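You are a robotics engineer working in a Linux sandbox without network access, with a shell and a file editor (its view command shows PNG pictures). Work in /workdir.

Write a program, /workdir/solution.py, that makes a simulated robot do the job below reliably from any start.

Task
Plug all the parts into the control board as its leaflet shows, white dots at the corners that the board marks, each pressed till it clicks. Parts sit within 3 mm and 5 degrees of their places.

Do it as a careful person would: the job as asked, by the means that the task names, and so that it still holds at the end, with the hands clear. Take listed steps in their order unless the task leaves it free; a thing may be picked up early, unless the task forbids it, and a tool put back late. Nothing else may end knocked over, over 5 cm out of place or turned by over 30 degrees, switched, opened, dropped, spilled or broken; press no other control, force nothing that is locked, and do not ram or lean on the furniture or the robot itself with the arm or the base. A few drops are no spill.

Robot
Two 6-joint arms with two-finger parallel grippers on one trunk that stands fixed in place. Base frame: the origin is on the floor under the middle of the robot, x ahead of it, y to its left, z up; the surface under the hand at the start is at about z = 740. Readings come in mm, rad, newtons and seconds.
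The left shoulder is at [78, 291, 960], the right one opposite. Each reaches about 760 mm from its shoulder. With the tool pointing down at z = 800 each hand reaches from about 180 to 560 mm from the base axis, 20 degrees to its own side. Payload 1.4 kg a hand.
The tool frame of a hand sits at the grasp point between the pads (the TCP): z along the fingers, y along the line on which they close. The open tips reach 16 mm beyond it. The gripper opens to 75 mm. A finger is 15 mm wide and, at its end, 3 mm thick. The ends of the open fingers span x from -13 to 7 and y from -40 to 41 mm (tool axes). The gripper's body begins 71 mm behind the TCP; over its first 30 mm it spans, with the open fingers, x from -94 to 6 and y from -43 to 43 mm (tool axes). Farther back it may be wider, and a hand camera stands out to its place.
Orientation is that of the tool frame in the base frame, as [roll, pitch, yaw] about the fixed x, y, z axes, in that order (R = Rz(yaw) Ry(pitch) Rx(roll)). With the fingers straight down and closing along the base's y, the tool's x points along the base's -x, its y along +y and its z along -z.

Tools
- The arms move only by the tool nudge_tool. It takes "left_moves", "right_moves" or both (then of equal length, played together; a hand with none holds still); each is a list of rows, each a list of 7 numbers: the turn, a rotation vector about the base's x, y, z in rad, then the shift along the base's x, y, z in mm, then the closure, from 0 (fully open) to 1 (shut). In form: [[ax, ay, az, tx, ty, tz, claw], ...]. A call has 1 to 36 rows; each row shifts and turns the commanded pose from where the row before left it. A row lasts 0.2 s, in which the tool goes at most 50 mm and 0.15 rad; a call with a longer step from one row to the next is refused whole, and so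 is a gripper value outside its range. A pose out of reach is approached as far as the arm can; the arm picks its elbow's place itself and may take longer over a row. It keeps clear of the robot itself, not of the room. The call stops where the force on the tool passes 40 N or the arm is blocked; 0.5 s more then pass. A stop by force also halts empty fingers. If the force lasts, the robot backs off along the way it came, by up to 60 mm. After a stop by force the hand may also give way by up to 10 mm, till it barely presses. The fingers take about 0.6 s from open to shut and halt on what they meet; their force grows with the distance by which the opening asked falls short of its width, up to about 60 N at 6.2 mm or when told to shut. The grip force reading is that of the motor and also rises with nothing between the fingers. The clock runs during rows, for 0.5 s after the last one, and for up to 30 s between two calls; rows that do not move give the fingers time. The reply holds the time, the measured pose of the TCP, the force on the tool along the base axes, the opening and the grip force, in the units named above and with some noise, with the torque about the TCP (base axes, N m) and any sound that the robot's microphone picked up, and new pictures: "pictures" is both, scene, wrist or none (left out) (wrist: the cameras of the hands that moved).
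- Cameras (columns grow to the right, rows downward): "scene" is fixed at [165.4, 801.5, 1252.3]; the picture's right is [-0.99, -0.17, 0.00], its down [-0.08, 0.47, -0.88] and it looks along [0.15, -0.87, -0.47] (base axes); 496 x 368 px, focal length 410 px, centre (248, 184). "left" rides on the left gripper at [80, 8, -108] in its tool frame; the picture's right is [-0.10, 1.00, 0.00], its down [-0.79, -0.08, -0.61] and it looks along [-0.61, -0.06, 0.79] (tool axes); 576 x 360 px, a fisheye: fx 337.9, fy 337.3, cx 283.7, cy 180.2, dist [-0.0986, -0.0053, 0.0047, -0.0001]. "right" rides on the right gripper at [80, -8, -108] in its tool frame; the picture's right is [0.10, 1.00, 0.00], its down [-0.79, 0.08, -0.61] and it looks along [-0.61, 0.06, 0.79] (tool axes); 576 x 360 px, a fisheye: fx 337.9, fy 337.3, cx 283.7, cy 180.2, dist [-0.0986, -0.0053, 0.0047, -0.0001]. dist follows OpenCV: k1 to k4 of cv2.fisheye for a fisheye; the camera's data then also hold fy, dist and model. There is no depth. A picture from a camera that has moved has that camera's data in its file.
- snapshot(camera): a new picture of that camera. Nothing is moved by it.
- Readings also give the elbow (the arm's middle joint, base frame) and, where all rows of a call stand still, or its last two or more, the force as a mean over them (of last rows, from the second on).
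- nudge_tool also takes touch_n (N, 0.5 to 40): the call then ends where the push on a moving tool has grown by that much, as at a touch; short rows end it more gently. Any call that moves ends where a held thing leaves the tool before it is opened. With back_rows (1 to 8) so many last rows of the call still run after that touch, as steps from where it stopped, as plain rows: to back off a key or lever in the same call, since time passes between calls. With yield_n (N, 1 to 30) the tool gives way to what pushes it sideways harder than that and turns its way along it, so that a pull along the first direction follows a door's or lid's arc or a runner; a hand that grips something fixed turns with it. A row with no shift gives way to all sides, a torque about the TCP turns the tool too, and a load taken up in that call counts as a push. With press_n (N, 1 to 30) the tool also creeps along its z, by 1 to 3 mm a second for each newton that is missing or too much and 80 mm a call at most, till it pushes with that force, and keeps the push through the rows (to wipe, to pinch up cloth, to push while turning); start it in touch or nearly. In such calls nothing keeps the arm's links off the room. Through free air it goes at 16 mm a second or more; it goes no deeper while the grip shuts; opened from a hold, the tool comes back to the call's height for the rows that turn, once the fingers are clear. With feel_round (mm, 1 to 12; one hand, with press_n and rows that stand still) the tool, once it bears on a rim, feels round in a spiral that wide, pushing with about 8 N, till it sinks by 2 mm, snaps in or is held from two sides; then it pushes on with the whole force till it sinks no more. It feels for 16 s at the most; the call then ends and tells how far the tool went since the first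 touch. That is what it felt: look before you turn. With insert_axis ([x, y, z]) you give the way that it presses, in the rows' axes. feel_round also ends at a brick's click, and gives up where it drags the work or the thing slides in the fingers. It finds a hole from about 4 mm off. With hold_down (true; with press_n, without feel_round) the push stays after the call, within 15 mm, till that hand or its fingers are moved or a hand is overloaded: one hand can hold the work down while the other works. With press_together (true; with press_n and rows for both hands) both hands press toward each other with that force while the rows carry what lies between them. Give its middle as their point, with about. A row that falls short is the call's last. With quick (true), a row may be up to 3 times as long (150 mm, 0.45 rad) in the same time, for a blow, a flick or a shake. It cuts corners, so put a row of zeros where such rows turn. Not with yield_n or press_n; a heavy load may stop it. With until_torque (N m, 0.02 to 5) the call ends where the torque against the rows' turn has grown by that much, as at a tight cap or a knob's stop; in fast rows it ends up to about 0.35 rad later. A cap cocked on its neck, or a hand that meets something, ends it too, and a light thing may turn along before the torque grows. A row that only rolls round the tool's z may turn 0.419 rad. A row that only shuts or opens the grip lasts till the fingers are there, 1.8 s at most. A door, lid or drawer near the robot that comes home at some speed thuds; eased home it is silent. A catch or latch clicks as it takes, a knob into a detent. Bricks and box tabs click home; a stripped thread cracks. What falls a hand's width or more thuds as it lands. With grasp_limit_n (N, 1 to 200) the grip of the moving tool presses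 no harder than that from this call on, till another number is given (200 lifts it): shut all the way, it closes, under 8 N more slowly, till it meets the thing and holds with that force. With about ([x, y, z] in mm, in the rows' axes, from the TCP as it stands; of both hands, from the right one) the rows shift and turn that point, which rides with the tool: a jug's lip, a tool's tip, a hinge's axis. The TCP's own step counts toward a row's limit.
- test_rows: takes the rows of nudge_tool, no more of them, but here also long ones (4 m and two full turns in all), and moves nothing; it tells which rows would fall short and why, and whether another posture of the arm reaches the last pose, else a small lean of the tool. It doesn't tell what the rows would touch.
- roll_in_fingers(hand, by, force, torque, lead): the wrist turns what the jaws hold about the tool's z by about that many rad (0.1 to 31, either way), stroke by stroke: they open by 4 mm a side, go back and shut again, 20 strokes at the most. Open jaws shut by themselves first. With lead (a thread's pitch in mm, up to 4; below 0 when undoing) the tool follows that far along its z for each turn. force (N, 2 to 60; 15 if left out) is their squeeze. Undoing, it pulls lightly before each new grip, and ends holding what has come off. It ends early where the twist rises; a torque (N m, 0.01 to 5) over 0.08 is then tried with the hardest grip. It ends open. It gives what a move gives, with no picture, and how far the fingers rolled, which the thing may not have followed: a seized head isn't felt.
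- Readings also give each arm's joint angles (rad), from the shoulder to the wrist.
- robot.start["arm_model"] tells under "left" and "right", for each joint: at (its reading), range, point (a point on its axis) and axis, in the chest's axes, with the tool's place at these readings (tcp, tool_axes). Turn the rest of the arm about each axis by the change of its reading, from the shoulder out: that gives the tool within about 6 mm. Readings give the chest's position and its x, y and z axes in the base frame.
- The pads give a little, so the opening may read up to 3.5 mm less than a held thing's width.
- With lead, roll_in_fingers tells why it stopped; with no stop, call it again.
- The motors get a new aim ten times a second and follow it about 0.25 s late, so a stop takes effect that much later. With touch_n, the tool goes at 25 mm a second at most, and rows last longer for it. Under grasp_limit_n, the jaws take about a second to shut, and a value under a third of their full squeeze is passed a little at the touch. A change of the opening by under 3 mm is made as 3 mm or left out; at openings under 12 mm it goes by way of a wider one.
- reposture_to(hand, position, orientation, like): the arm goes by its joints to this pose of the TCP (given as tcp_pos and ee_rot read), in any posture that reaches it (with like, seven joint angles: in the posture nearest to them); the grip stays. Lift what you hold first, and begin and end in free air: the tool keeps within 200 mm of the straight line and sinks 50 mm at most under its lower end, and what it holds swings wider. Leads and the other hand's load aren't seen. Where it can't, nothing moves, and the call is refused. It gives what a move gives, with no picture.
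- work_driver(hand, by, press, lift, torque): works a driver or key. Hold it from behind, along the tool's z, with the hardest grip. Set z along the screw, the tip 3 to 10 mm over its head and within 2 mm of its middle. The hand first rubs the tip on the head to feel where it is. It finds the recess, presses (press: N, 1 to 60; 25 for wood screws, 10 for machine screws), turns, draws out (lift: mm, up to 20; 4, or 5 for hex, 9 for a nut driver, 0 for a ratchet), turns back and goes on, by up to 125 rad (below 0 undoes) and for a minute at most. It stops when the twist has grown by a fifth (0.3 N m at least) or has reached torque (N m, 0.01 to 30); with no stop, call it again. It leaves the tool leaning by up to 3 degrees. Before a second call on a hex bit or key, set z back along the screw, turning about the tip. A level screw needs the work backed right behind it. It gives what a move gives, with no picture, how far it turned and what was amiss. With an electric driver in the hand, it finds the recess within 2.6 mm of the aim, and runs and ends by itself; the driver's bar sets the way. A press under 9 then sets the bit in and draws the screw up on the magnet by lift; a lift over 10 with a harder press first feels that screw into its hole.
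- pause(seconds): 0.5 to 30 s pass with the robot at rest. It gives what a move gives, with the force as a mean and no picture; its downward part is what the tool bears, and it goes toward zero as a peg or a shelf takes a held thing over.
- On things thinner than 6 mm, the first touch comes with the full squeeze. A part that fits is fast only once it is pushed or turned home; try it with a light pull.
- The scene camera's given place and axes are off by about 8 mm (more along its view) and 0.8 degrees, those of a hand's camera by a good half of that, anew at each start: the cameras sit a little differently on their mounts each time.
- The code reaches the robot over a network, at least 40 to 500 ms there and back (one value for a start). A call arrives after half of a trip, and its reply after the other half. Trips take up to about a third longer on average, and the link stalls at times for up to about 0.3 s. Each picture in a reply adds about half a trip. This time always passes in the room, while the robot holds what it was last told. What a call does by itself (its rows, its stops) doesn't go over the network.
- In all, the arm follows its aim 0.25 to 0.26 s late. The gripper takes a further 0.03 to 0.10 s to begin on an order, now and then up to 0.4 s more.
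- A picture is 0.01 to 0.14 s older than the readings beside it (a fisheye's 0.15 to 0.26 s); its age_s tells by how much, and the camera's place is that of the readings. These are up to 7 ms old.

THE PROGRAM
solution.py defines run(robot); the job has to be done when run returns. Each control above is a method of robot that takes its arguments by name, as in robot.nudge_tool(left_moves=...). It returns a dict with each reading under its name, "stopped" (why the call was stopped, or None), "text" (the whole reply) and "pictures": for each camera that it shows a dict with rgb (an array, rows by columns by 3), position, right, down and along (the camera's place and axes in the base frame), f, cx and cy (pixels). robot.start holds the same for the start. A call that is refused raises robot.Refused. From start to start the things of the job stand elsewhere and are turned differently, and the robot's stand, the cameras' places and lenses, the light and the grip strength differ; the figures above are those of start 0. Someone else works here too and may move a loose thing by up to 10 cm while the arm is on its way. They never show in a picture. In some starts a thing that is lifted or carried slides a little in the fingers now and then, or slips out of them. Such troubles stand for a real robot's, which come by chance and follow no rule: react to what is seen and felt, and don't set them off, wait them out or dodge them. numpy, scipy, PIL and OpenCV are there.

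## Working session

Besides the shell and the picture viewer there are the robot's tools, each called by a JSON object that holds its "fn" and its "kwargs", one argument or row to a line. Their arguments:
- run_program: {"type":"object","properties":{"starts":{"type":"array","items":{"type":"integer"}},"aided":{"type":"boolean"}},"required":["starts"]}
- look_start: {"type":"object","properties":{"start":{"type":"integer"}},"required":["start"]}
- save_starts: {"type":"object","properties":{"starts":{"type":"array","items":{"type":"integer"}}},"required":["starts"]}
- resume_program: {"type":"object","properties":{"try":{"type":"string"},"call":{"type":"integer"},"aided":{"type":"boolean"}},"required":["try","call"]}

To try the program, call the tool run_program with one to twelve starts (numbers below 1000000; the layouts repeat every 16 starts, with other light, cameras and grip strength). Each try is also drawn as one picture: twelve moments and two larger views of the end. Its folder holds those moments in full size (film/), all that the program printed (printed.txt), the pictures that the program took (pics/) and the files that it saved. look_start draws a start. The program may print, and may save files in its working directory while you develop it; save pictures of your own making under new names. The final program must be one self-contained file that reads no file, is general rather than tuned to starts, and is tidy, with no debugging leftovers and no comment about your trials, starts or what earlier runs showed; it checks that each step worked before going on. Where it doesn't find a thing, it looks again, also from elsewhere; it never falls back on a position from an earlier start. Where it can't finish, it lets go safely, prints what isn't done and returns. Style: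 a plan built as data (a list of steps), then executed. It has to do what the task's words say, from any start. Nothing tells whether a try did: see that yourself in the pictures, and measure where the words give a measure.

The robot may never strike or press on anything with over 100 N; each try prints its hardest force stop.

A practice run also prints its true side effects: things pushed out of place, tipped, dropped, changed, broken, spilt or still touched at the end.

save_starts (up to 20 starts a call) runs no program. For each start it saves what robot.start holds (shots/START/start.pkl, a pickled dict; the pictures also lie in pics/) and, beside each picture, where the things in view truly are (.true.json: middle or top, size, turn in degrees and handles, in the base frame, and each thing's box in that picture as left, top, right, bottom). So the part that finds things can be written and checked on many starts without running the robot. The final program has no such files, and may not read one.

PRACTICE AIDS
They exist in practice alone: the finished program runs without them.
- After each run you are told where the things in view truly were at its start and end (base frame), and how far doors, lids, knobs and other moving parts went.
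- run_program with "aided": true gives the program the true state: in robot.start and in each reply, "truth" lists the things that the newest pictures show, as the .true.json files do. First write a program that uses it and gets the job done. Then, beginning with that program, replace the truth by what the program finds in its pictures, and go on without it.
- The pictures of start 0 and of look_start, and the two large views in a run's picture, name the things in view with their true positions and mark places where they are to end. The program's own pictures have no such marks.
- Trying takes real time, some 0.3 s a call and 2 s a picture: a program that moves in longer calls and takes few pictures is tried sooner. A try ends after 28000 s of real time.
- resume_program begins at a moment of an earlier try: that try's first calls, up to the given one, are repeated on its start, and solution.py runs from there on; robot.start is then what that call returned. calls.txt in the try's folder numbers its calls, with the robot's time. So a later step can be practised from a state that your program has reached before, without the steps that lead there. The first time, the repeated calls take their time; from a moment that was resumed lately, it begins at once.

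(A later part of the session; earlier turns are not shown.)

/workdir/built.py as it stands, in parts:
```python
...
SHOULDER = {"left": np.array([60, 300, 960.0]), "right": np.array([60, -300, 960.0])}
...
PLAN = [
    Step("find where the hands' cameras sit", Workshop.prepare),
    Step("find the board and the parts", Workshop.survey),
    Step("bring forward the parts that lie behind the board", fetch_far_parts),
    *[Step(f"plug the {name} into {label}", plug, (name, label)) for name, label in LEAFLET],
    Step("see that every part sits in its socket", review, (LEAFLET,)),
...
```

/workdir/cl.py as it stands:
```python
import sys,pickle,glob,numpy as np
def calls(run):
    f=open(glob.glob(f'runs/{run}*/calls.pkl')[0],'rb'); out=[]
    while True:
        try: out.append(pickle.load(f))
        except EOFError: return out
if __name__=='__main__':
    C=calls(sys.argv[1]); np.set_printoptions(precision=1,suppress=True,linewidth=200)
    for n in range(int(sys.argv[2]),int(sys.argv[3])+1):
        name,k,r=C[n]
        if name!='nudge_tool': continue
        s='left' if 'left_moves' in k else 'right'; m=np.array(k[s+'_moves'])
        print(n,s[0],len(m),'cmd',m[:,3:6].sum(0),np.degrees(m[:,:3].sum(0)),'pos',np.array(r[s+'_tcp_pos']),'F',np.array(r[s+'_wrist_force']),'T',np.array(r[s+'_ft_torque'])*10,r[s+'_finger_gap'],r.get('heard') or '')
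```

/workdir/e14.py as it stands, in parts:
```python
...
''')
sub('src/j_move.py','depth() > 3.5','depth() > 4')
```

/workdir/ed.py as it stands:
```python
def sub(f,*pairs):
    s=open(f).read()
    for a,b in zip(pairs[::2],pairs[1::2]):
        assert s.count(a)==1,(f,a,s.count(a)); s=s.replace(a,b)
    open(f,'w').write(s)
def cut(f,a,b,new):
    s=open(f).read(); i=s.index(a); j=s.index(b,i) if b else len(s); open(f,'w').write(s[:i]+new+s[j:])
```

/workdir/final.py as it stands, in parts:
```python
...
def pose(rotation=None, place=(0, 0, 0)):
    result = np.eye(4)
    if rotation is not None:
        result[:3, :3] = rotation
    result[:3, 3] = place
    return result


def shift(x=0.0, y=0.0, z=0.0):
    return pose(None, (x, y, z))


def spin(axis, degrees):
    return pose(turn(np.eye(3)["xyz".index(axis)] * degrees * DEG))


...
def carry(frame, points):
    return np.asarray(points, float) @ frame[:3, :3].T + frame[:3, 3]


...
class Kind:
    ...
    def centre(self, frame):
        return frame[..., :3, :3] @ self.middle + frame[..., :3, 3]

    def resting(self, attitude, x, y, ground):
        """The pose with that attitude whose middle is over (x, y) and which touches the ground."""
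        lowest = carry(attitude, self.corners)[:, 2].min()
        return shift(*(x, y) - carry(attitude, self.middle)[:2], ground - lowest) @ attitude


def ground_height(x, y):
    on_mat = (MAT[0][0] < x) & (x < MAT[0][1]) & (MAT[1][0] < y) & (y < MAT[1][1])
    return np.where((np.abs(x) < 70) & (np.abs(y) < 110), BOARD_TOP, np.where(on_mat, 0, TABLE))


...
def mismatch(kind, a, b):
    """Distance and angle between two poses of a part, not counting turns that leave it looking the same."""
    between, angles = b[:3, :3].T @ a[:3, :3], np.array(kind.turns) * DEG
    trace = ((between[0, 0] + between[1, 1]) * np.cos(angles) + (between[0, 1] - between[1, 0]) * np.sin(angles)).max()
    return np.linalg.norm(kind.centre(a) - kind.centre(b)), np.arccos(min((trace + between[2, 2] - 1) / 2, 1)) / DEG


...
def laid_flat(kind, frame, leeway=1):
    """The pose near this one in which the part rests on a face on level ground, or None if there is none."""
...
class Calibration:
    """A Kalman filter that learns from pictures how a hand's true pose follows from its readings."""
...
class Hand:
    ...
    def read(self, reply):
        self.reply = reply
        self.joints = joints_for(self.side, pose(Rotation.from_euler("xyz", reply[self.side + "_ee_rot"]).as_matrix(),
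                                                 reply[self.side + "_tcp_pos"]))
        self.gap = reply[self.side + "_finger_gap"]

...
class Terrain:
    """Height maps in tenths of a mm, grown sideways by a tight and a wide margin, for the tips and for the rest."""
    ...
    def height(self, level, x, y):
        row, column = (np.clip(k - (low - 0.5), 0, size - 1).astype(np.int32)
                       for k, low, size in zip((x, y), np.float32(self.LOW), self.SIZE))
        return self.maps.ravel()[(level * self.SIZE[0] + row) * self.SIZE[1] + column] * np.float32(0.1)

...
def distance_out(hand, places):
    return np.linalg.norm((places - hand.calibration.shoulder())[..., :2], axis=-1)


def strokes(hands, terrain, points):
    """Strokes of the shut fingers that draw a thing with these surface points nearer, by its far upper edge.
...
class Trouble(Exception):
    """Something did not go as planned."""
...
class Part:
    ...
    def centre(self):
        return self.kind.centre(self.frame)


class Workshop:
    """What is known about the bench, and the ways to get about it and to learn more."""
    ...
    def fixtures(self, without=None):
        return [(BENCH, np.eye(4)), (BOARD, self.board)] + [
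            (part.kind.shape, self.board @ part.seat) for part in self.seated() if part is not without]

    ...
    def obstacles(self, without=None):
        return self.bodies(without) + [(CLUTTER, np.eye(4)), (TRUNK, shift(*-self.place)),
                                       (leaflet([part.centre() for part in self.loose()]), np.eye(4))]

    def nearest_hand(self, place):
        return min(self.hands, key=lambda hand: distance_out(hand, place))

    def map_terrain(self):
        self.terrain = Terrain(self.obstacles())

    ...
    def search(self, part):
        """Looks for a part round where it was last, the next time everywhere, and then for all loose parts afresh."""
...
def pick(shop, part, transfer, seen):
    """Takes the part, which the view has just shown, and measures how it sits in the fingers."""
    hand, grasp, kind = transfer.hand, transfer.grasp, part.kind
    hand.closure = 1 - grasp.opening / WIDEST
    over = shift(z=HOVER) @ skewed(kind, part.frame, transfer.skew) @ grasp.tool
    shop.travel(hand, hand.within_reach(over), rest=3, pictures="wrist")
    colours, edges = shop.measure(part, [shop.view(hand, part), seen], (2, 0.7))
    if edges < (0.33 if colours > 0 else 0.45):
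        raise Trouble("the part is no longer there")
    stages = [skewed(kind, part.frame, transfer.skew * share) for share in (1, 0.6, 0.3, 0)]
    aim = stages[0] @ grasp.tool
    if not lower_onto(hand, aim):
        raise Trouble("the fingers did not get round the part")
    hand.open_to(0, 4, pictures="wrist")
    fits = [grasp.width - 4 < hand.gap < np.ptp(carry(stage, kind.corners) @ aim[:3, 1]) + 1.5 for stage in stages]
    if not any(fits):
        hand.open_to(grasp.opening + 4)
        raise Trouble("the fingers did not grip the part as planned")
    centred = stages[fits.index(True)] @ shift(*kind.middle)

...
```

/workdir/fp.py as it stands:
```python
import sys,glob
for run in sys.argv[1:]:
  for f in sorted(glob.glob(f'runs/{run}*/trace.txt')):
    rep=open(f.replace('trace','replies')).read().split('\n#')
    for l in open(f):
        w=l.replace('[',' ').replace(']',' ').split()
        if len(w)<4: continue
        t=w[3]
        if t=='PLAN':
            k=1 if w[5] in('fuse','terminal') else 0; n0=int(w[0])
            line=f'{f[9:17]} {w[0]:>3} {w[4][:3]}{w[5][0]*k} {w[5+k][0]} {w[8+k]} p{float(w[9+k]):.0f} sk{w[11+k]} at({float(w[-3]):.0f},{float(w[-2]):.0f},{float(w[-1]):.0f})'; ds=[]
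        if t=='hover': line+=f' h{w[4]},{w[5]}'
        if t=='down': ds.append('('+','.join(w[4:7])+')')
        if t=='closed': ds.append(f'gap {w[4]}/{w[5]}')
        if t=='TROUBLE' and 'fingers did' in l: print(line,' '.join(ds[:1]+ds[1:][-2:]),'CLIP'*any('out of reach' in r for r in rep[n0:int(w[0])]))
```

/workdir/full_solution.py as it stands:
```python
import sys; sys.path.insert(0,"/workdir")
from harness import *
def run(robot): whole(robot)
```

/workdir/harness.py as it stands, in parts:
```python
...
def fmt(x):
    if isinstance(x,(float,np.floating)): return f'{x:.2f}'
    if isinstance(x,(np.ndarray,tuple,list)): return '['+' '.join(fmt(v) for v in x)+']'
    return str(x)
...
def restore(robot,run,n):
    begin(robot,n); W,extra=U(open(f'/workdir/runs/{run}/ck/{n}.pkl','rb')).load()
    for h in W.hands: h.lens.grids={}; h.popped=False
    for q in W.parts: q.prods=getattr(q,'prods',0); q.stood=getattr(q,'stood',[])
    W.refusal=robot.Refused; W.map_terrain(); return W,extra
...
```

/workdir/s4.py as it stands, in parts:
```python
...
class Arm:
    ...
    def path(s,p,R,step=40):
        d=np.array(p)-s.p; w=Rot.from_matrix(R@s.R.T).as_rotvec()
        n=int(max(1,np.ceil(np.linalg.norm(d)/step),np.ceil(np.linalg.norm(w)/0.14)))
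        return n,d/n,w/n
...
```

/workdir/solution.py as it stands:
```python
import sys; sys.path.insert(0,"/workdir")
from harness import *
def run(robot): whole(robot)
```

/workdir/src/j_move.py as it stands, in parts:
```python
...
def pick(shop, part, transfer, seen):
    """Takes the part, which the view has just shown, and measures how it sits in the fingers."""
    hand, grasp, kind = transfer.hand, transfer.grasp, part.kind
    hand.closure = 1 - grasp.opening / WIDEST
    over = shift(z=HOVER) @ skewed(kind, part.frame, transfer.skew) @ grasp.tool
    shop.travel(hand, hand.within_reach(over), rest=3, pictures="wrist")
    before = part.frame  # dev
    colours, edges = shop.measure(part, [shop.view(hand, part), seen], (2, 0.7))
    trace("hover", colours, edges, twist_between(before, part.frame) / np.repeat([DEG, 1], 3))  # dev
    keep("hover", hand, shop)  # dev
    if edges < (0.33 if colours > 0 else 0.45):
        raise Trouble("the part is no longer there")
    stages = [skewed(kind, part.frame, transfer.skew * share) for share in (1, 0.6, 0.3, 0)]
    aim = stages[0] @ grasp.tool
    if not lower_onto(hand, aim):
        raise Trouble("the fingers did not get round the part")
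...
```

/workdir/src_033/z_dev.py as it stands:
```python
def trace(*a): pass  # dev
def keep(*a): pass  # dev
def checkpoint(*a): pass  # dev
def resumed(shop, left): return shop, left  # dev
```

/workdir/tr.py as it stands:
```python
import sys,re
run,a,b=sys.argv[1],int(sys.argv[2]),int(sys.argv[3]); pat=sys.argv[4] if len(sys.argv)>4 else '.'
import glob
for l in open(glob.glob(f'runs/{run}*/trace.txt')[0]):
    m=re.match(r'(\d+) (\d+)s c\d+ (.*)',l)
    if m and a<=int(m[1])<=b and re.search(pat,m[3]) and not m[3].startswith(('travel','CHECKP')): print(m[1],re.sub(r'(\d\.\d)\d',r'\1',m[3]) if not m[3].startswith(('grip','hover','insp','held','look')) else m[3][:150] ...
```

```bash
cd /workdir; python3 fp.py 042 043; grep -h " hover " runs/04[23]_*/trace.txt runs/03[24]_*/trace.txt | python3 -c "
import sys,re,numpy as np
A=np.array([[float(x) for x in re.findall(r'-?\d+\.\d+',l)] for l in sys.stdin])
ang=np.linalg.norm(A[:,2:5],axis=1); d=np.linalg.norm(A[:,5:],axis=1); print(len(A),np.percentile(ang,[50,90,97,99]),np.percentile(d,[50,90,97,99])); print(A[(ang>4)|(d>3)].round(1))"
```

```text
start70/  57 redf r y p40 sk0 at(110,-96,4) h0.51,0.82 (-2.16,0.34,-0.19) (0.72,-1.54,-1.43) (-5.37,2.56,-3.79) 
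start74/  78 pro r x p-10 sk0 at(-190,209,8) h0.37,0.87 (2.71,-0.44,-0.97) (1.39,2.59,3.51) (2.21,2.95,3.30) 
start75/  52 dri l y p40 sk0 at(138,239,8) h0.26,0.76 (-5.23,1.27,-3.86) (-6.53,1.14,-1.74) 
start79/ 515 kno l x p-0 sk0 at(-130,-91,8) h0.49,0.80 (1.17,2.02,-1.69) (0.17,-0.32,2.22) (0.67,-0.33,2.34) 
start70/  50 gret l y p40 sk0 at(141,74,8) h0.53,0.85 (3.23,-1.03,0.65) (-7.75,-1.05,-2.38) 
start70/ 117 dri l y p25 sk0 at(-189,141,4) h0.25,0.69 (-0.69,-1.28,-0.32) gap 17.20/23.00 
start70/ 266 reg r x p17 sk0 at(-191,276,5) h0.14,0.74 (0.72,-10.11,-4.68) 
start70/ 644 oraf r z p5 sk0 at(-196,-243,-4) h0.33,0.71 (0.49,1.33,-1.52) (0.20,0.19,-1.92) gap 0.00/30.05 
start80/ 142 dri l y p15 sk0 at(114,128,8) h0.50,0.76 (-3.80,-4.10,-9.64) 
start80/ 271 rel r y p35 sk0 at(124,61,8) h0.67,0.89 (-9.73,-4.27,-7.14) 
start84/ 137 rec r x p45 sk0 at(-174,225,10) h0.42,0.84 (-1.69,1.19,-1.45) (-2.56,-0.07,-1.87) (-6.46,-0.06,0.02) 
start89/ 148 rec r x p35 sk0 at(134,-63,10) h0.37,0.83 (-4.94,-1.35,-4.17) (-5.10,-0.69,-3.47) 
start89/ 358 redf r z p-25 sk0 at(-192,36,1) h0.43,0.84 (7.33,14.95,-22.30) 
743 [0.28       1.44002778 4.57843337 5.52912632] [0.16763055 0.659221   1.470138   2.67306855]
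[[  0.1   0.6  -3.4  -4.   -0.3   0.8  -0.5   0.4]
 [  0.1   0.6  -3.5  -3.6   1.    0.5  -0.5   0.8]
 [  0.1   0.5  -3.   -3.6   0.6   0.6  -0.3   0.9]
 [  0.6   0.7  -2.2  -4.6   1.5   1.5  -0.5  -0.7]
 [  0.1   0.6  -3.5  -4.2  -1.2   1.   -0.6  -0.3]
 [  0.1   0.6  -3.3  -3.2   0.3   0.7  -0.4   0.4]
 [  0.1   0.6  -3.7  -4.3   1.1   0.5  -0.6   0.9]
 [  0.1   0.6  -3.5  -3.9   0.4   0.5  -0.4   1. ]
 [  0.1   0.6  -2.9  -3.1   0.4   0.6  -0.4   0.3]
 [  0.1   0.6  -3.1  -3.8   0.7   0.5  -0.4   0.7]
 [  0.1   0.6  -3.1  -3.6   0.2   0.6  -0.5   0.4]
 [  0.2   0.6  -4.3  -3.2  -0.1   0.7  -0.8  -0. ]
 [  0.1   0.6  -2.7  -4.1   0.6   0.6  -0.5   0.4]
 [  0.1   0.6  -2.8  -3.5   0.4   0.5  -0.4   0.5]
 [  0.2   0.6  -3.6  -2.9   0.1   0.6  -0.7  -0.2]
 [  0.1   0.6  -3.1  -3.7   0.9   0.4  -0.4   1. ]
 [  0.1   0.5  -3.   -3.2   0.    0.4  -0.3   0.7]
 [  0.1   0.6  -2.8  -3.5   0.8   0.4  -0.4   0.7]
 [  0.1   0.6  -3.3  -3.2   0.2   0.5  -0.5   0.4]
 [  0.1   0.6  -2.9  -3.4  -0.    0.5  -0.4   0.5]
 [  0.4   0.6 -27.3   2.8  -2.8   2.   -1.6  -3.9]
 [  0.2   0.4   2.4  -3.8  -0.7   0.8  -0.2   1.8]
 [  0.1   0.8   4.3  -3.9   1.3  -1.    1.3   7.9]
 [  0.4   0.9   0.   -0.    4.2   0.1   0.1   0. ]
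 [  0.4   0.8  -3.8  20.2  -0.4  -0.1   0.2  -4. ]
 [  0.4   0.8   0.   -0.    5.1   0.2   0.3   0. ]
 [  0.5   0.4   9.4  -4.2  -4.4   2.7   2.9  -5.5]
 [  0.4   0.8   3.3  -0.2   1.3   1.2  -0.7  -2.8]
 [  0.4   0.8   0.    0.    4.2   3.   -1.9  -0. ]
 [  0.    0.7  -0.7  10.1   0.3   1.    0.6  -5.6]
 [  0.4   0.7  -0.    0.    6.1   0.1   0.2   0. ]]
```

```bash
cd /workdir; python3 tr.py 043_start80 142 150 | cut -c1-170; python3 cl.py 043_start80 143 146 | cut -c1-160;  python3 tr.py 043_start80 271 280 | cut -c1-170; python3 cl.py 043_start80 272 275 | cut -c1-160; python3 tr.py 043_start70 266 272 | cut -c1-170; python3 cl.py 043_start70 267 270 | cut -c1-160
```

```text
142 miss l False 3 [0.4 0.1 -0.1 -1.2 0.0 -0.0] [19.4 15.0 -21.4 8.5 -4.7 9.4]
142 look left 0.68 [2.25 0.43] [0.13 -0.35 0.27]
142 inspect driver 0.50 0.81 [1.23 4.36] True
142 PLAN driver left False 17.3 y 15.0 15.0 0 [11.0 0.0 1.8] [114.2 128.4 8.5]
143 miss l False 3 [-0.4 0.4 -0.2 0.2 -0.0 0.0] [3.3 -3.2 6.9 -15.2 12.4 -130.4]
143 look left 0.75 [2.57 0.18] [0.01 -0.34 0.74]
143 hover 0.50 0.76 [0.01 -0.00 -1.13 0.06 0.48 0.03]
144 miss l False 2 [-0.4 -0.5 -1.0 1.1 0.1 -0.1] [0.8 1.9 3.6 -6.3 0.0 1.0]
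144 down [-3.8 -4.1 -9.6]
144 TROUBLE the fingers did not get round the part
145 miss l True 0 [-0.1 0.4 -0.6 0.1 0.0 -0.0] [0.0 -2.7 -3.1 5.8 -0.0 0.0]
146 miss l False 3 [0.2 -0.3 0.6 -0.3 -0.2 0.1] [-3.4 3.8 -5.8 15.7 -12.3 129.5]
146 look left 0.68 [1.54 0.13] [0.13 -0.25 0.50]
146 inspect driver 0.47 0.74 [3.70 1.48] True
146 PLAN driver left False 17.3 y 40.0 40.0 0 [10.1 0.0 0.5] [117.7 130.1 8.5]
147 miss l False 3 [-0.0 0.3 -0.5 0.1 -0.0 -0.0] [-1.5 -18.4 42.0 -57.8 27.4 -129.8]
147 look left 0.69 [2.50 0.38] [0.31 0.32 0.27]
147 hover 0.58 0.66 [-0.00 0.01 -0.26 0.05 0.15 0.02]
148 miss l False 2 [0.1 0.0 -0.2 0.2 -0.0 -0.0] [0.1 3.8 2.3 -6.1 0.0 0.4]
148 down [-1.5 -1.6 -1.3]
149 miss l False 2 [-0.1 -0.1 0.2 -0.2 0.1 -0.0] [0.0 0.2 0.0 0.0 0.3 0.0]
149 down [0.3 -0.9 -0.5]
150 closed 21.8 23.0
150 look left 0.69 [0.86 0.26] [-0.04 0.40 0.23]
150 held False 0.36 0.37 [-0.12 0.12 0.30 0.07 -0.16 0.02]
143 l 28 cmd [-0.9  4.  12.4] [ -0.6 -15.8 135. ] pos [519.7 153.9 796.8] F [ 3.8 -2.4 -0.2] T [ 0.1  0.3 -0.2] 32.3 
144 l 8 cmd [ -7.3   7.9 -55.1] [ 0.5  2.4 -1.4] pos [523.9 157.6 774.8] F [ 2.1 -2.2  8.5] T [ 1.2 -0.3  0.4] 32.3 
145 l 7 cmd [13.1 -8.2 72.7] [-1.1 -3.7  0. ] pos [525.  156.3 808.5] F [ 0.5  1.  -1.4] T [-0.2  0.2  0.2] 32.3 
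146 l 28 cmd [ -9.3  -1.1 -31.5] [  -3.4   18.6 -133.5] pos [522.7 159.8 803.1] F [-4.5  2.   0.6] T [ 0.3 -0.7  0.7] 74.8 
271 miss r False 3 [0.1 -0.3 0.5 -0.2 -0.1 0.1] [-2.2 16.2 -24.8 -24.1 12.8 32.9]
271 look right 0.70 [1.28 0.13] [0.02 0.08 0.25]
271 inspect relay 0.66 0.84 [0.58 1.97] True
271 PLAN relay right False 8.1 y 35.0 35.0 0 [11.5 0.0 21.5] [124.2 61.1 7.8]
272 miss r False 3 [-0.3 -0.1 0.3 -0.2 -0.1 -0.2] [0.9 2.1 -2.0 -1.0 -4.3 6.9]
272 look right 0.73 [1.02 0.10] [0.01 -0.19 0.36]
272 hover 0.67 0.89 [0.01 -0.00 0.42 -0.27 0.12 -0.00]
273 miss r False 2 [-0.2 -0.8 -0.6 0.3 0.1 0.1] [0.7 3.1 1.9 -5.1 0.1 -0.1]
273 down [-9.7 -4.2 -7.1]
273 TROUBLE the fingers did not get round the part
274 miss r True 0 [-0.1 0.7 -0.7 0.1 -0.1 -0.0] [-0.0 -2.7 -2.8 5.5 0.0 -0.0]
275 miss r False 2 [0.0 0.6 -0.1 -0.2 0.3 -0.0] [-58.8 -117.5 96.6 -8.4 -12.8 11.8]
276 miss l False 3 [-0.1 0.2 0.3 -0.0 -0.8 0.0] [-32.5 114.0 -90.7 31.3 -0.7 -11.7]
276 look left 0.70 [1.48 0.49] [-0.26 -0.86 0.82]
276 inspect relay 0.69 0.86 [0.43 2.29] True
276 PLAN relay left False 8.3 y 25.0 25.0 0 [11.6 0.0 13.2] [146.0 156.0 7.8]
277 miss l False 3 [0.1 -0.1 -0.5 0.3 0.2 -0.2] [0.0 -5.6 11.5 -11.6 0.3 4.7]
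277 look left 0.63 [0.98 0.60] [-0.29 -1.63 0.53]
277 hover 0.65 0.86 [-0.00 -0.01 -0.08 -0.04 0.02 -0.00]
278 miss l False 2 [0.0 -0.1 0.8 0.0 -0.1 -0.0] [-0.0 3.6 2.3 -5.5 0.1 0.0]
278 down [4.7 0.4 0.5]
279 miss l False 2 [0.0 -0.0 -0.2 -0.0 -0.1 0.3] [0.0 0.0 -0.6 0.0 0.0 0.1]
279 down [-2.1 -0.2 -1.6]
280 miss l False 2 [-0.0 -0.2 -0.0 0.0 0.1 -0.1] [0.0 0.3 0.0 0.0 0.0 0.0]
280 down [-1.7 0.0 -1.0]
272 r 7 cmd [ 7.2 12.6  0.1] [ 0.9 -0.8 -7.3] pos [532.2  97.7 820.4] F [-4.  -3.1  0.4] T [-0.5  0.6  0.7] 31.6 
273 r 8 cmd [-11.    2.2 -42.8] [-0.5  1.2  1.8] pos [532.5 105.3 797.7] F [-0.2 -0.9  3.6] T [-0.3  0.9  0. ] 31.6 
274 r 7 cmd [13.9  3.4 84.4] [ 2.4 -3.3 -0.8] pos [534.6 104.3 829.3] F [-0.1 -0.8 -2.4] T [ 0.4 -0.1  0.2] 31.6 
275 r 26 cmd [-234.8 -510.5  172.7] [  6.5 -26.2 -77.1] pos [ 301.8 -399.5 1029.7] F [0.3 0.3 0.9] T [0.1 0.6 0.1] 31.6 
266 miss r False 3 [0.4 -1.1 1.3 -0.1 0.1 -0.3] [54.2 8.2 -20.6 -11.3 -57.0 -86.2]
266 look right 0.78 [3.39 0.11] [-0.12 -0.65 1.58]
266 inspect regulator 0.30 0.78 [0.71 4.97] False
266 PLAN regulator right True 3.2 x 17.1 20.0 0 [0.0 -5.0 27.8] [-191.4 276.2 5.3]
267 miss r False 3 [-0.5 -0.1 -1.1 0.6 0.3 -0.0] [0.8 -0.0 1.3 0.1 11.6 -73.5]
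267 look right 0.66 [3.02 1.58] [-0.10 -0.65 1.46]
267 hover 0.14 0.74 [-0.26 -0.15 -0.05 -0.64 -0.67 0.42]
268 miss r False 2 [-0.5 -0.3 -1.0 0.6 -0.3 -0.0] [0.8 3.8 1.8 -4.4 -0.3 -0.3]
268 down [0.7 -10.1 -4.6]
268 TROUBLE the fingers did not get round the part
269 miss r True 0 [-0.3 0.9 -0.9 0.1 0.1 -0.0] [-0.0 -3.1 -2.0 5.2 0.0 -0.0]
270 miss r False 3 [-0.3 0.2 -0.6 0.4 0.0 -0.1] [-4.6 2.5 -7.1 4.8 9.5 46.5]
270 look right 0.73 [1.03 0.03] [-0.10 -0.65 1.46]
270 inspect regulator 0.25 0.77 [1.86 4.24] False
270 PLAN regulator right True 3.7 x 34.8 40.0 0 [0.0 -8.7 26.9] [-192.4 277.4 5.6]
271 miss r False 3 [-0.1 0.8 -0.7 0.1 0.1 -0.1] [0.3 -13.5 39.9 -42.6 9.5 -48.5]
271 look right 0.58 [2.58 1.55] [-0.10 -0.65 1.46]
271 hover 0.23 0.45 [2.36 -3.78 -0.73 0.85 -0.22 1.76]
272 miss r False 2 [-0.0 0.0 -0.5 0.0 -0.3 0.1] [1.1 3.3 4.6 -10.8 -2.6 -1.7]
272 down [-1.1 -3.9 -0.0]
267 r 18 cmd [ 4.6  6.4 14.2] [-25.  -21.9  67.9] pos [327.4 248.1 816.1] F [-1.2  0.8  1.3] T [ 0.4  0.  -0.6] 30.9 
268 r 10 cmd [ -1.2  -3.1 -48.6] [-1.6 -1.  -0.2] pos [327.1 248.6 783.3] F [0.1 0.8 2.1] T [-0.4  1.1 -0.4] 30.9 
269 r 7 cmd [10.1  7.5 75. ] [ 3.5 -0.6 -1. ] pos [330.6 247.9 813.6] F [-0.4  0.1 -2.3] T [ 0.2  0.  -0.3] 30.9 
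270 r 14 cmd [ -9.6 -10.3 -44.3] [ 11.3  31.9 -39.5] pos [324.  244.3 809.9] F [-0.6 -1.1  0.5] T [-0.3 -0.3 -0.1] 75.0 
```

```bash
cd /workdir; python3 - <<'E'
from ed import *
sub('src/j_move.py','''    before = part.frame  # dev
''','''    before = part.frame
''','''        raise Trouble("the part is no longer there")
''','''        raise Trouble("the part is no longer there")
    if mismatch(kind, before, part.frame)[1] > 9:
        raise Trouble("the part does not lie as it seemed to")
''')
E
python3 dev.py; cat make.py; python3 make.py; grep -n "def mismatch" -A8 src/*.py | cut -d- -f3- ; python3 -m pyflakes final.py; awk 'length>130' final.py | wc -l; awk 'length>120' final.py | wc -l; python3 - <<'E'
import re
s=open('/workdir/final.py').read()
for m in re.finditer(r'\n\n\n+( +\S.*)',s): print('blank before indented:',s[:m.start()].count('\n')+1,m.group(1))
for m in re.finditer(r'\n\n\n\n+(.*)',s): print('3 blank:',s[:m.start()].count('\n')+1,m.group(1))
print([l for l in s.split('\n') if re.search(r'trace|keep\(|checkpoint|resumed|# dev|start \d|run \d|pickle|open\(',l)])
E
sed -n 1,40p final.py
```

```text
import glob,re,sys
src=''.join(open(f).read() for f in sorted(glob.glob('/workdir/src/*.py')) if not f.endswith('z_dev.py'))
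out=''.join(l for l in src.splitlines(True) if not l.rstrip().endswith('# dev'))
compile(out,'s','exec'); open(sys.argv[1] if sys.argv[1:] else '/workdir/final.py','w').write(out); print(out.count('\n'),'lines')
2423 lines
src/e_find.py:269:def mismatch(kind, a, b):
    """Distance and angle between two poses of a part, not counting turns that leave it looking the same."""
    between, angles = b[:3, :3].T @ a[:3, :3], np.array(kind.turns) * DEG
    trace = ((between[0, 0] + between[1, 1]) * np.cos(angles) + (between[0, 1] - between[1, 0]) * np.sin(angles)).max()
    return np.linalg.norm(kind.centre(a) - kind.centre(b)), np.arccos(min((trace + between[2, 2] - 1) / 2, 1)) / DEG


def likely_places(views):
    """The places on the bench where something of a part's size stands out."""
0
28
blank before indented: 2166     def arrive(x, y):
['    trace = ((between[0, 0] + between[1, 1]) * np.cos(angles) + (between[0, 1] - between[1, 0]) * np.sin(angles)).max()', '    return np.linalg.norm(kind.centre(a) - kind.centre(b)), np.arccos(min((trace + between[2, 2] - 1) / 2, 1)) / DEG']
"""Plugs the fifteen loose parts into the control board in the order of its leaflet.

Lengths are in mm. Poses are 4 x 4 matrices. The bench frame has its origin on the blue mat under
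the middle of the board, x away from the robot, y to its left and z up.
"""
import contextlib
import functools
import itertools
from collections import namedtuple

import cv2
import numpy as np
from scipy.ndimage import map_coordinates
from scipy.optimize import least_squares, linear_sum_assignment
from scipy.spatial import ConvexHull
from scipy.spatial.transform import Rotation

DEG = np.pi / 180


# ---------------------------------------------------------------- poses

def turn(vector):
    return cv2.Rodrigues(np.array(vector, float))[0]


def turn_vector(rotation):
    return Rotation.from_matrix(rotation).as_rotvec()


def pose(rotation=None, place=(0, 0, 0)):
    result = np.eye(4)
    if rotation is not None:
        result[:3, :3] = rotation
    result[:3, 3] = place
    return result


def shift(x=0.0, y=0.0, z=0.0):
    return pose(None, (x, y, z))
python3.13: No module named pyflakes
```

```bash
cd /workdir; python3 - <<'E'
from ed import *
sub('make.py',"compile(out","out=re.sub(r'\\n\\n\\n+(?= )','\\n\\n',out); compile(out")
E
python3 make.py; head -c 1500 sweep.py; echo; ls -t t*.py | head -20 | tr '\n' ' '; grep -l "Route\|planner" t*.py; ls shots | tr '\n' ' '; cat truth.py | head -40
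```

```text
2422 lines
from geo import *
import mont
V=views('004_start0'); P=[e['r']['pictures'][e['side']] for e in V]
cams,I,PT=pickle.load(open('ba1.pkl','rb')); FM,=pickle.load(open('fm.pkl','rb'))
def med(I,x0,x1,y0,y1,z,s,cams=cams):
    S=[];N=0
    for i in I:
        im=np.dstack([np.minimum(P[i]['rgb'],254),255*(1-FM[V[i]['side']])]).astype(np.uint8)
        o=ortho(im,*cams[i],x0,x1,y0,y1,z,s); m=o[...,3]>240; o=o[...,:3].copy()
        o[~m]=255; S.append(o); N=N+m
    S=np.stack(S,-1); S.sort(-1)
    return np.take_along_axis(S,np.broadcast_to((N//2)[...,None,None],S.shape[:3]+(1,)),-1)[...,::-1,0].copy()
def grid(im,x1,y1,s,st=10):
    im=im.copy()
    for x in range(int(x1//st*st),int(x1-im.shape[0]/s),-st):
        v=int(round((x1-x)*s)); im[v,::6]=(255,255,255); cv2.putText(im,str(x),(0,v-1),0,0.4,(0,255,255))
    for y in range(int(y1//st*st),int(y1-im.shape[1]/s),-st):
        u=int(round((y1-y)*s)); im[::6,u]=(255,255,255); cv2.putText(im,str(y),(u+1,10),0,0.4,(0,255,255))
    return im
if __name__=='__main__':
    J=[i for i in I if V[i]['side']=='left']; print(len(J),len(I))
    cv2.imwrite('v/a.png',grid(med(J,330,500,-110,160,763,7),500,160,7))

t48.py t47.py t46.py t45.py t44.py t43.py t42.py t41.py t40.py t39.py t38.py t37.py t36.py t35.py t34.py t33.py t31.py t32.py t30.py t29b.py t25.py
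t28.py
t30.py
t31.py
t32.py
t46.py
t48.py
t5.py
0 1 10 11 12 13 14 15 2 3 4 5 6 7 8 9 import json,glob,numpy as np
BOARDS={0:(415,30),1:(465,80),2:(415,-20),3:(515,-120),4:(465,80),5:(415,-70),6:(515,-20),7:(515,30),8:(465,80),9:(465,-70),10:(565,-70),11:(515,30),12:(415,30),13:(415,-120),14:(465,-120),15:(415,80)}
KIND={'processor module':'processor','regulator module':'regulator','receiver module':'receiver','motor driver':'driver','plug-in relay':'relay','green blade fuse':'green fuse','orange blade fuse':'orange fuse','red blade fuse':'red fuse','two-way terminal block':'green terminal','three-way terminal block':'orange terminal','four-way terminal block':'grey terminal','speed knob':'knob'}
def things(n):
    out={}
    for f in glob.glob(f'/workdir/shots/{n}/pics/*.true.json'):
        for x in json.load(open(f))['things']:
            if x['name'] in KIND: out[(KIND[x['name']],tuple(x['centre']))]=x
    return [(k[0],v) for k,v in sorted(out.items())]
if __name__=='__main__':
    for n in range(16):
        b=BOARDS[n]; T=things(n)
        print(n,b,len(T),' | '.join(f"{k[:3]+k.split()[-1][:1] if ' ' in k else k[:4]} {x['centre'][0]-b[0]:.0f},{x['centre'][1]-b[1]:.0f} y{x['yaw']:.0f} t{x['tilt']}" for k,x in T))
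```

```bash
cd /workdir; cat > synth.py <<'E'
"""idealised planning on synthetic layouts: synth.py first last"""
import sys,harness,built,time,glob,os
from harness import *
class Rb: start={}; Refused=Exception
os.makedirs('/tmp/x',exist_ok=True); os.chdir('/tmp/x')
pool={}; src={}
for r in sorted(glob.glob('/workdir/runs/03[24]_*')+glob.glob('/workdir/runs/04[23]_*')):
    n=sorted(int(os.path.basename(f)[:-4]) for f in glob.glob(r+'/ck/*.pkl'))[1]; src[int(r.split('start')[1])%16]=(os.path.basename(r),n)
for lay,(r,n) in src.items():
    W,_=restore(Rb(),r,n)
    for q in W.parts:
        if q.frame is not None: pool.setdefault(q.kind.name,[]).append((q.frame,W.place))
LOG=[]
def build(seed):
    rng=np.random.default_rng(seed); W,_=restore(Rb(),*src[rng.choice(list(src))])
    place=np.array([rng.choice([415,465,515,565],p=[.35,.3,.25,.1]),rng.choice([-120,-70,-20,30,80]),748.])+rng.normal(size=3)*(4,4,2)
    W.place=place; W.board=np.eye(4)
    for h in W.hands:
        h.calibration.stand=pose(None,SHOULDER[h.side]-place); h.calibration.state[Calibration.STAND]=0
    T=Terrain(W.fixtures())
    for q in W.parts: q.frame=None
    for q in W.parts:
        while True:
            f,_=pool[q.kind.name][rng.integers(len(pool[q.kind.name]))]
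            flat=laid_flat(q.kind,f)
            if flat is not None:
                c=q.kind.centre(f); xy=c[:2]+rng.normal(size=2)*25
                if not(-200<xy[0]<180 and abs(xy[1])<295): continue
                f=q.kind.resting(spin('z',rng.uniform(0,360))@pose(flat[:3,:3]),*xy,ground_height(*xy))
                p=carry(f,q.kind.points)
                if np.abs(T.height(0,p[:,0],p[:,1])-ground_height(*xy)).max()>1 or ground_height(*xy)>1: continue
            c=q.kind.centre(f); b=c+place
            if b[0]>705 or b[0]<210: continue
            p=carry(f,q.kind.points)[::3,:2]
            if all(np.linalg.norm(p[:,None]-carry(o.frame,o.kind.points)[::3,:2],axis=2).min()>8 for o in W.parts if o.frame is not None): break
        q.frame=f
    W.map_terrain(); return W
built.Workshop.inspect=lambda s,h,p:True
def search(s,p): LOG.append('NOWAY '+p.kind.name+fmt(p.centre().round())+fmt(p.frame[2,:3]))
built.Workshop.search=search
def pick(shop,part,t,seen): shop.cur=part; LOG.append(part.kind.name[:3]+('!' if t.final else '')+(f'({t.pick_cost:.0f})' if t.pick_cost>2.5 else ''))
def put_down(shop,hand,target,gap): shop.cur.frame=target if laid_flat(shop.cur.kind,target,3) is None else laid_flat(shop.cur.kind,target,3)
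def rake(shop,part):
    stroke=min(strokes(shop.hands,Terrain(shop.obstacles(part)),carry(part.frame,part.kind.points)),key=lambda s:s.cost,default=None)
    if not stroke or distance_out(shop.nearest_hand(part.centre()),part.centre())<560: return False
    part.frame=shift(*stroke.way)@part.frame; part.strokes+=1; LOG.append('rake-'+part.kind.name[:3]); return True
built.pick,built.put_down,built.insert,built.rake=pick,put_down,lambda *a:True,rake
def sim(seed):
    W=build(seed); LOG.clear(); t=time.process_time(); ok=True
    for step in PLAN[2:-1]:
        try: step.action(W,*step.arguments)
        except Trouble: ok=step.title; break
    print(seed,'OK' if ok is True else 'FAIL '+ok,W.place.round(),len(LOG),f'{time.process_time()-t:.0f}s',' '.join(dict.fromkeys(x for x in LOG if 'NOWAY' in x)) if ok is not True else '', ' '.join(x for x in LOG if 'rake' in x or '(' in x),flush=True)
    return W
if __name__=='__main__':
    for seed in range(int(sys.argv[1]),int(sys.argv[2])): sim(seed)
E
sed -i 's/^R=None/R=None/' harness.py; /usr/bin/time -v python3 synth.py 0 2 2>&1 | grep -v "^\s[A-LN-Z]" | head -20
```

```text
bash: line 415: /usr/bin/time: No such file or directory
```

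```bash
cd /workdir; (timeout 500 python3 synth.py 0 2 & timeout 500 python3 synth.py 2 4 & sleep 45; ps -eo rss,cmd | grep synth | head -4; wait) 2>&1 | cut -c1-300
```

```text
 3284 timeout 500 python3 synth.py 0 2
 3252 timeout 500 python3 synth.py 2 4
0 OK [418.  30. 747.] 34 116s  
1 OK [566. -25. 750.] 30 50s  
2 OK [413. -80. 752.] 32 200s  rel!(3)
3 OK [ 417. -122.  747.] 32 164s  dri(3)
```

```bash
cd /workdir; cp full_solution.py solution.py; nohup setsid nice -n 19 python3 synth.py 4 200 > synth1.log 2>&1 &
```

```text
(no output)
```

{"fn": "run_program", "kwargs": {
  "starts": [83,86,87,90,91,88]
}}

```text
start 83: the program ran to its end; ended at 1582 s after 525 calls; force stops 0; side effects: none; picture: runs/044_start83/film.png
truly, at the start (base frame, mm): processor module middle [631.0, -54.0, 758.0], turned -20.0 degrees; regulator module middle [392.0, -37.0, 757.0], turned 165.0 degrees; receiver module middle [657.0, -8.0, 758.0], turned -45.0 degrees; motor driver middle [323.0, 111.0, 751.0], turned -80.0 degrees; motor driver middle [593.0, -263.0, 756.0], turned 142.0 degrees; plug-in relay middle [664.0, 94.0, 756.0], turned -159.0 degrees; plug-in relay middle [353.0, -115.0, 756.0], turned -25.0 degrees; green blade fuse middle [658.0, -105.0, 752.0], turned 109.0 degrees; orange blade fuse middle [387.0, -324.0, 752.0], turned -136.0 degrees; red blade fuse middle [480.0, -339.0, 752.0], turned 52.0 degrees; two-way terminal block middle [607.0, -300.0, 755.0], turned 97.0 degrees; two-way terminal block middle [359.0, -254.0, 755.0], turned 1.0 degrees; three-way terminal block middle [344.0, -402.0, 755.0], turned -68.0 degrees; four-way terminal block middle [646.0, -267.0, 755.0], turned -83.0 degrees; speed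 knob middle [528.0, 27.0, 756.0], turned 119.0 degrees; dusting brush middle [390.0, 365.0, 783.0], turned -90.0 degrees
truly, at the end (base frame, mm): processor module middle [470.0, -156.0, 775.0], turned -90.0 degrees; regulator module middle [518.0, -176.0, 775.0], turned -90.0 degrees; receiver module middle [518.0, -210.0, 776.0], turned -90.0 degrees; motor driver middle [518.0, -140.0, 777.0], turned -90.0 degrees; motor driver middle [519.0, -104.0, 777.0], turned -90.0 degrees; plug-in relay middle [519.0, -68.0, 781.0], turned 90.0 degrees; plug-in relay middle [519.0, -32.0, 781.0], turned 90.0 degrees; green blade fuse middle [471.0, -32.0, 780.0], turned 90.0 degrees; orange blade fuse middle [471.0, -70.0, 781.0], turned 89.0 degrees; red blade fuse middle [471.0, -108.0, 781.0], turned 90.0 degrees; two-way terminal block middle [563.0, -74.0, 777.0], turned -90.0 degrees; two-way terminal block middle [563.0, -32.0, 777.0], turned -91.0 degrees; three-way terminal block middle [563.0, -128.0, 777.0], turned -91.0 degrees; four-way terminal block middle [563.0, -190.0, 777.0], turned -91.0 degrees; speed knob middle [470.0, -208.0, 786.0], turned 18.0 degrees; flux jar middle [395.0, 265.0, 765.0], turned -90.0 degrees
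All parts have clicked home.
cpu 246 MB 451

start 86: the program ran to its end; ended at 1687 s after 550 calls; force stops 0; side effects: none; picture: runs/044_start86/film.png
truly, at the start (base frame, mm): processor module middle [396.0, -20.0, 758.0], turned 96.0 degrees; regulator module middle [324.0, 256.0, 753.0], turned -66.0 degrees; receiver module middle [347.0, -7.0, 758.0], turned 124.0 degrees; motor driver middle [327.0, 120.0, 753.0], turned -172.0 degrees; motor driver middle [406.0, 185.0, 756.0], turned -158.0 degrees; plug-in relay middle [363.0, 60.0, 756.0], turned 175.0 degrees; plug-in relay middle [349.0, 188.0, 756.0], turned -145.0 degrees; green blade fuse middle [570.0, -310.0, 752.0], turned -147.0 degrees; orange blade fuse middle [320.0, -263.0, 748.0], turned 172.0 degrees; red blade fuse middle [644.0, -42.0, 752.0], turned 50.0 degrees; two-way terminal block middle [656.0, 54.0, 755.0], turned 72.0 degrees; two-way terminal block middle [501.0, -258.0, 755.0], turned -122.0 degrees; three-way terminal block middle [691.0, -266.0, 751.0], turned 142.0 degrees; four-way terminal block middle [386.0, -245.0, 755.0], turned 158.0 degrees; speed knob middle [582.0, 114.0, 756.0], turned -75.0 degrees; control board middle [515.0, -20.0, 768.0], turned -90.0 degrees
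truly, at the end (base frame, mm): processor module middle [470.0, -56.0, 775.0], turned -90.0 degrees; regulator module middle [518.0, -76.0, 775.0], turned -89.0 degrees; receiver module middle [518.0, -110.0, 776.0], turned -90.0 degrees; motor driver middle [518.0, -40.0, 777.0], turned -90.0 degrees; motor driver middle [518.0, -4.0, 777.0], turned -89.0 degrees; plug-in relay middle [518.0, 32.0, 781.0], turned 90.0 degrees; plug-in relay middle [518.0, 68.0, 781.0], turned -90.0 degrees; green blade fuse middle [471.0, 68.0, 781.0], turned 90.0 degrees; orange blade fuse middle [471.0, 30.0, 780.0], turned 90.0 degrees; red blade fuse middle [471.0, -8.0, 781.0], turned 90.0 degrees; two-way terminal block middle [563.0, 68.0, 777.0], turned -90.0 degrees; two-way terminal block middle [563.0, 26.0, 777.0], turned -91.0 degrees; three-way terminal block middle [563.0, -28.0, 777.0], turned -91.0 degrees; four-way terminal block middle [563.0, -90.0, 777.0], turned -90.0 degrees; speed knob middle [470.0, -108.0, 786.0], turned -88.0 degrees; dusting brush middle [390.0, 465.0, 783.0], turned -90.0 degrees
All parts have clicked home.
cpu 327 MB 453

start 87: the program ran to its end; ended at 1746 s after 557 calls; force stops 0; side effects: none; picture: runs/044_start87/film.png
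truly, at the start (base frame, mm): processor module middle [380.0, 286.0, 758.0], turned -47.0 degrees; regulator module middle [663.0, 347.0, 749.0], turned 174.0 degrees; receiver module middle [659.0, 175.0, 758.0], turned 39.0 degrees; motor driver middle [654.0, 234.0, 756.0], turned -103.0 degrees; motor driver middle [386.0, 74.0, 756.0], turned -41.0 degrees; plug-in relay middle [453.0, 239.0, 756.0], turned 6.0 degrees; plug-in relay middle [533.0, 176.0, 756.0], turned -170.0 degrees; green blade fuse middle [649.0, 61.0, 752.0], turned -115.0 degrees; orange blade fuse middle [399.0, -54.0, 752.0], turned 63.0 degrees; red blade fuse middle [384.0, 145.0, 752.0], turned 94.0 degrees; two-way terminal block middle [628.0, -265.0, 755.0], turned -146.0 degrees; two-way terminal block middle [368.0, -259.0, 755.0], turned -44.0 degrees; three-way terminal block middle [476.0, -178.0, 755.0], turned 20.0 degrees; four-way terminal block middle [358.0, -108.0, 755.0], turned -78.0 degrees; speed knob middle [459.0, 281.0, 756.0], turned -173.0 degrees; flux jar middle [395.0, 415.0, 765.0], turned -90.0 degrees
truly, at the end (base frame, mm): processor module middle [471.0, -6.0, 775.0], turned -90.0 degrees; regulator module middle [519.0, -26.0, 775.0], turned -90.0 degrees; receiver module middle [519.0, -60.0, 776.0], turned -90.0 degrees; motor driver middle [519.0, 10.0, 777.0], turned -90.0 degrees; motor driver middle [519.0, 46.0, 777.0], turned -91.0 degrees; plug-in relay middle [519.0, 118.0, 781.0], turned 89.0 degrees; plug-in relay middle [519.0, 82.0, 781.0], turned 90.0 degrees; green blade fuse middle [471.0, 118.0, 780.0], turned 89.0 degrees; orange blade fuse middle [471.0, 80.0, 781.0], turned 90.0 degrees; red blade fuse middle [471.0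, 42.0, 780.0], turned 90.0 degrees; two-way terminal block middle [563.0, 76.0, 777.0], turned -91.0 degrees; two-way terminal block middle [563.0, 118.0, 777.0], turned -90.0 degrees; three-way terminal block middle [563.0, 22.0, 777.0], turned -90.0 degrees; four-way terminal block middle [563.0, -40.0, 777.0], turned -91.0 degrees; speed knob middle [471.0, -58.0, 786.0], turned 123.0 degrees; flux jar middle [395.0, 415.0, 765.0], turned -90.0 degrees
All parts have clicked home.
cpu 229 MB 454

start 90: the program ran to its end; ended at 3010 s after 841 calls; force stops 0; side effects: none; picture: runs/044_start90/film.png
truly, at the start (base frame, mm): processor module middle [377.0, 139.0, 755.0], turned 119.0 degrees; regulator module middle [694.0, 4.0, 757.0], turned 104.0 degrees; receiver module middle [691.0, -67.0, 758.0], turned 57.0 degrees; motor driver middle [679.0, 49.0, 756.0], turned -114.0 degrees; motor driver middle [423.0, 46.0, 756.0], turned 10.0 degrees; plug-in relay middle [445.0, 131.0, 756.0], turned -176.0 degrees; plug-in relay middle [436.0, -74.0, 756.0], turned -51.0 degrees; green blade fuse middle [375.0, 46.0, 749.0], turned -171.0 degrees; orange blade fuse middle [436.0, -121.0, 752.0], turned -148.0 degrees; red blade fuse middle [509.0, -222.0, 752.0], turned 77.0 degrees; two-way terminal block middle [703.0, -340.0, 755.0], turned 110.0 degrees; two-way terminal block middle [409.0, -196.0, 755.0], turned 52.0 degrees; three-way terminal block middle [398.0, -328.0, 755.0], turned 93.0 degrees; four-way terminal block middle [619.0, -280.0, 755.0], turned 116.0 degrees; speed knob middle [387.0, -145.0, 756.0], turned 155.0 degrees; dusting brush middle [440.0, 415.0, 783.0], turned -90.0 degrees
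truly, at the end (base frame, mm): processor module middle [520.0, -106.0, 775.0], turned -90.0 degrees; regulator module middle [569.0, -126.0, 775.0], turned -90.0 degrees; receiver module middle [569.0, -160.0, 776.0], turned -90.0 degrees; motor driver middle [568.0, -54.0, 777.0], turned -90.0 degrees; motor driver middle [568.0, -90.0, 777.0], turned -89.0 degrees; plug-in relay middle [568.0, -18.0, 781.0], turned -90.0 degrees; plug-in relay middle [568.0, 18.0, 781.0], turned 91.0 degrees; green blade fuse middle [520.0, 17.0, 781.0], turned 89.0 degrees; orange blade fuse middle [520.0, -21.0, 781.0], turned 91.0 degrees; red blade fuse middle [521.0, -58.0, 781.0], turned 90.0 degrees; two-way terminal block middle [613.0, -24.0, 777.0], turned -90.0 degrees; two-way terminal block middle [613.0, 18.0, 777.0], turned -90.0 degrees; three-way terminal block middle [613.0, -78.0, 777.0], turned -90.0 degrees; four-way terminal block middle [613.0, -140.0, 777.0], turned -90.0 degrees; speed knob middle [521.0, -158.0, 786.0], turned 140.0 degrees; dusting brush middle [440.0, 415.0, 783.0], turned -90.0 degrees
plug the regulator into 5 V: the part is not in yet
plug the regulator into 5 V: the part is not in yet
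All parts have clicked home.
cpu 615 MB 471

start 91: the program ran to its end; ended at 1800 s after 562 calls; force stops 0; side effects: none; picture: runs/044_start91/film.png
truly, at the start (base frame, mm): processor module middle [593.0, 310.0, 758.0], turned 165.0 degrees; regulator module middle [314.0, 59.0, 748.0], turned -47.0 degrees; receiver module middle [627.0, 99.0, 758.0], turned -87.0 degrees; motor driver middle [654.0, 268.0, 756.0], turned -97.0 degrees; motor driver middle [412.0, 341.0, 751.0], turned -178.0 degrees; plug-in relay middle [518.0, 303.0, 756.0], turned -63.0 degrees; plug-in relay middle [377.0, -24.0, 756.0], turned 66.0 degrees; green blade fuse middle [623.0, -119.0, 752.0], turned -39.0 degrees; orange blade fuse middle [445.0, -143.0, 752.0], turned -90.0 degrees; red blade fuse middle [345.0, -198.0, 752.0], turned 88.0 degrees; two-way terminal block middle [385.0, 136.0, 755.0], turned -34.0 degrees; two-way terminal block middle [369.0, -96.0, 755.0], turned -18.0 degrees; three-way terminal block middle [688.0, -246.0, 751.0], turned 68.0 degrees; four-way terminal block middle [382.0, -184.0, 755.0], turned -89.0 degrees; speed knob middle [325.0, 270.0, 752.0], turned -177.0 degrees; control board middle [515.0, 30.0, 768.0], turned -90.0 degrees
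truly, at the end (base frame, mm): processor module middle [471.0, -6.0, 775.0], turned -91.0 degrees; regulator module middle [519.0, -26.0, 775.0], turned -91.0 degrees; receiver module middle [518.0, -60.0, 776.0], turned -90.0 degrees; motor driver middle [519.0, 46.0, 777.0], turned -89.0 degrees; motor driver middle [519.0, 10.0, 777.0], turned -90.0 degrees; plug-in relay middle [519.0, 118.0, 781.0], turned -90.0 degrees; plug-in relay middle [519.0, 82.0, 781.0], turned 90.0 degrees; green blade fuse middle [471.0, 118.0, 780.0], turned 89.0 degrees; orange blade fuse middle [471.0, 80.0, 781.0], turned 89.0 degrees; red blade fuse middle [471.0, 42.0, 781.0], turned 91.0 degrees; two-way terminal block middle [563.0, 118.0, 777.0], turned -90.0 degrees; two-way terminal block middle [563.0, 76.0, 777.0], turned -90.0 degrees; three-way terminal block middle [563.0, 22.0, 777.0], turned -91.0 degrees; four-way terminal block middle [563.0, -40.0, 777.0], turned -90.0 degrees; speed knob middle [470.0, -58.0, 786.0], turned 36.0 degrees; flux jar middle [395.0, 415.0, 765.0], turned -90.0 degrees
All parts have clicked home.
cpu 255 MB 465

start 88: the program ran to its end; ended at 1582 s after 537 calls; force stops 0; side effects: none; picture: runs/044_start88/film.png
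truly, at the start (base frame, mm): processor module middle [577.0, 239.0, 758.0], turned 165.0 degrees; regulator module middle [611.0, -28.0, 757.0], turned -122.0 degrees; receiver module middle [305.0, 139.0, 758.0], turned -42.0 degrees; motor driver middle [327.0, 75.0, 756.0], turned 165.0 degrees; motor driver middle [343.0, 314.0, 756.0], turned 165.0 degrees; plug-in relay middle [485.0, 273.0, 756.0], turned -32.0 degrees; plug-in relay middle [425.0, -56.0, 756.0], turned -102.0 degrees; green blade fuse middle [310.0, -153.0, 752.0], turned -14.0 degrees; orange blade fuse middle [347.0, -17.0, 752.0], turned -177.0 degrees; red blade fuse middle [290.0, 24.0, 752.0], turned 41.0 degrees; two-way terminal block middle [599.0, -126.0, 755.0], turned -85.0 degrees; two-way terminal block middle [573.0, -210.0, 755.0], turned 33.0 degrees; three-way terminal block middle [475.0, 222.0, 755.0], turned -154.0 degrees; four-way terminal block middle [293.0, -32.0, 755.0], turned -112.0 degrees; speed knob middle [298.0, 334.0, 756.0], turned -25.0 degrees; folded club t-shirt middle [430.0, -368.0, 771.0], turned -89.0 degrees
truly, at the end (base frame, mm): processor module middle [421.0, 44.0, 775.0], turned -90.0 degrees; regulator module middle [469.0, 24.0, 775.0], turned -90.0 degrees; receiver module middle [469.0, -10.0, 776.0], turned -90.0 degrees; motor driver middle [469.0, 60.0, 777.0], turned -91.0 degrees; motor driver middle [469.0, 96.0, 777.0], turned -91.0 degrees; plug-in relay middle [469.0, 168.0, 781.0], turned 88.0 degrees; plug-in relay middle [469.0, 132.0, 781.0], turned 89.0 degrees; green blade fuse middle [421.0, 168.0, 780.0], turned 90.0 degrees; orange blade fuse middle [421.0, 130.0, 780.0], turned -90.0 degrees; red blade fuse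 middle [421.0, 92.0, 781.0], turned 90.0 degrees; two-way terminal block middle [513.0, 126.0, 777.0], turned -90.0 degrees; two-way terminal block middle [513.0, 168.0, 777.0], turned -91.0 degrees; three-way terminal block middle [514.0, 72.0, 777.0], turned -90.0 degrees; four-way terminal block middle [514.0, 10.0, 777.0], turned -90.0 degrees; speed knob middle [421.0, -8.0, 786.0], turned 14.0 degrees; flux jar middle [345.0, 465.0, 765.0], turned -90.0 degrees
All parts have clicked home.
cpu 295 MB 457
```

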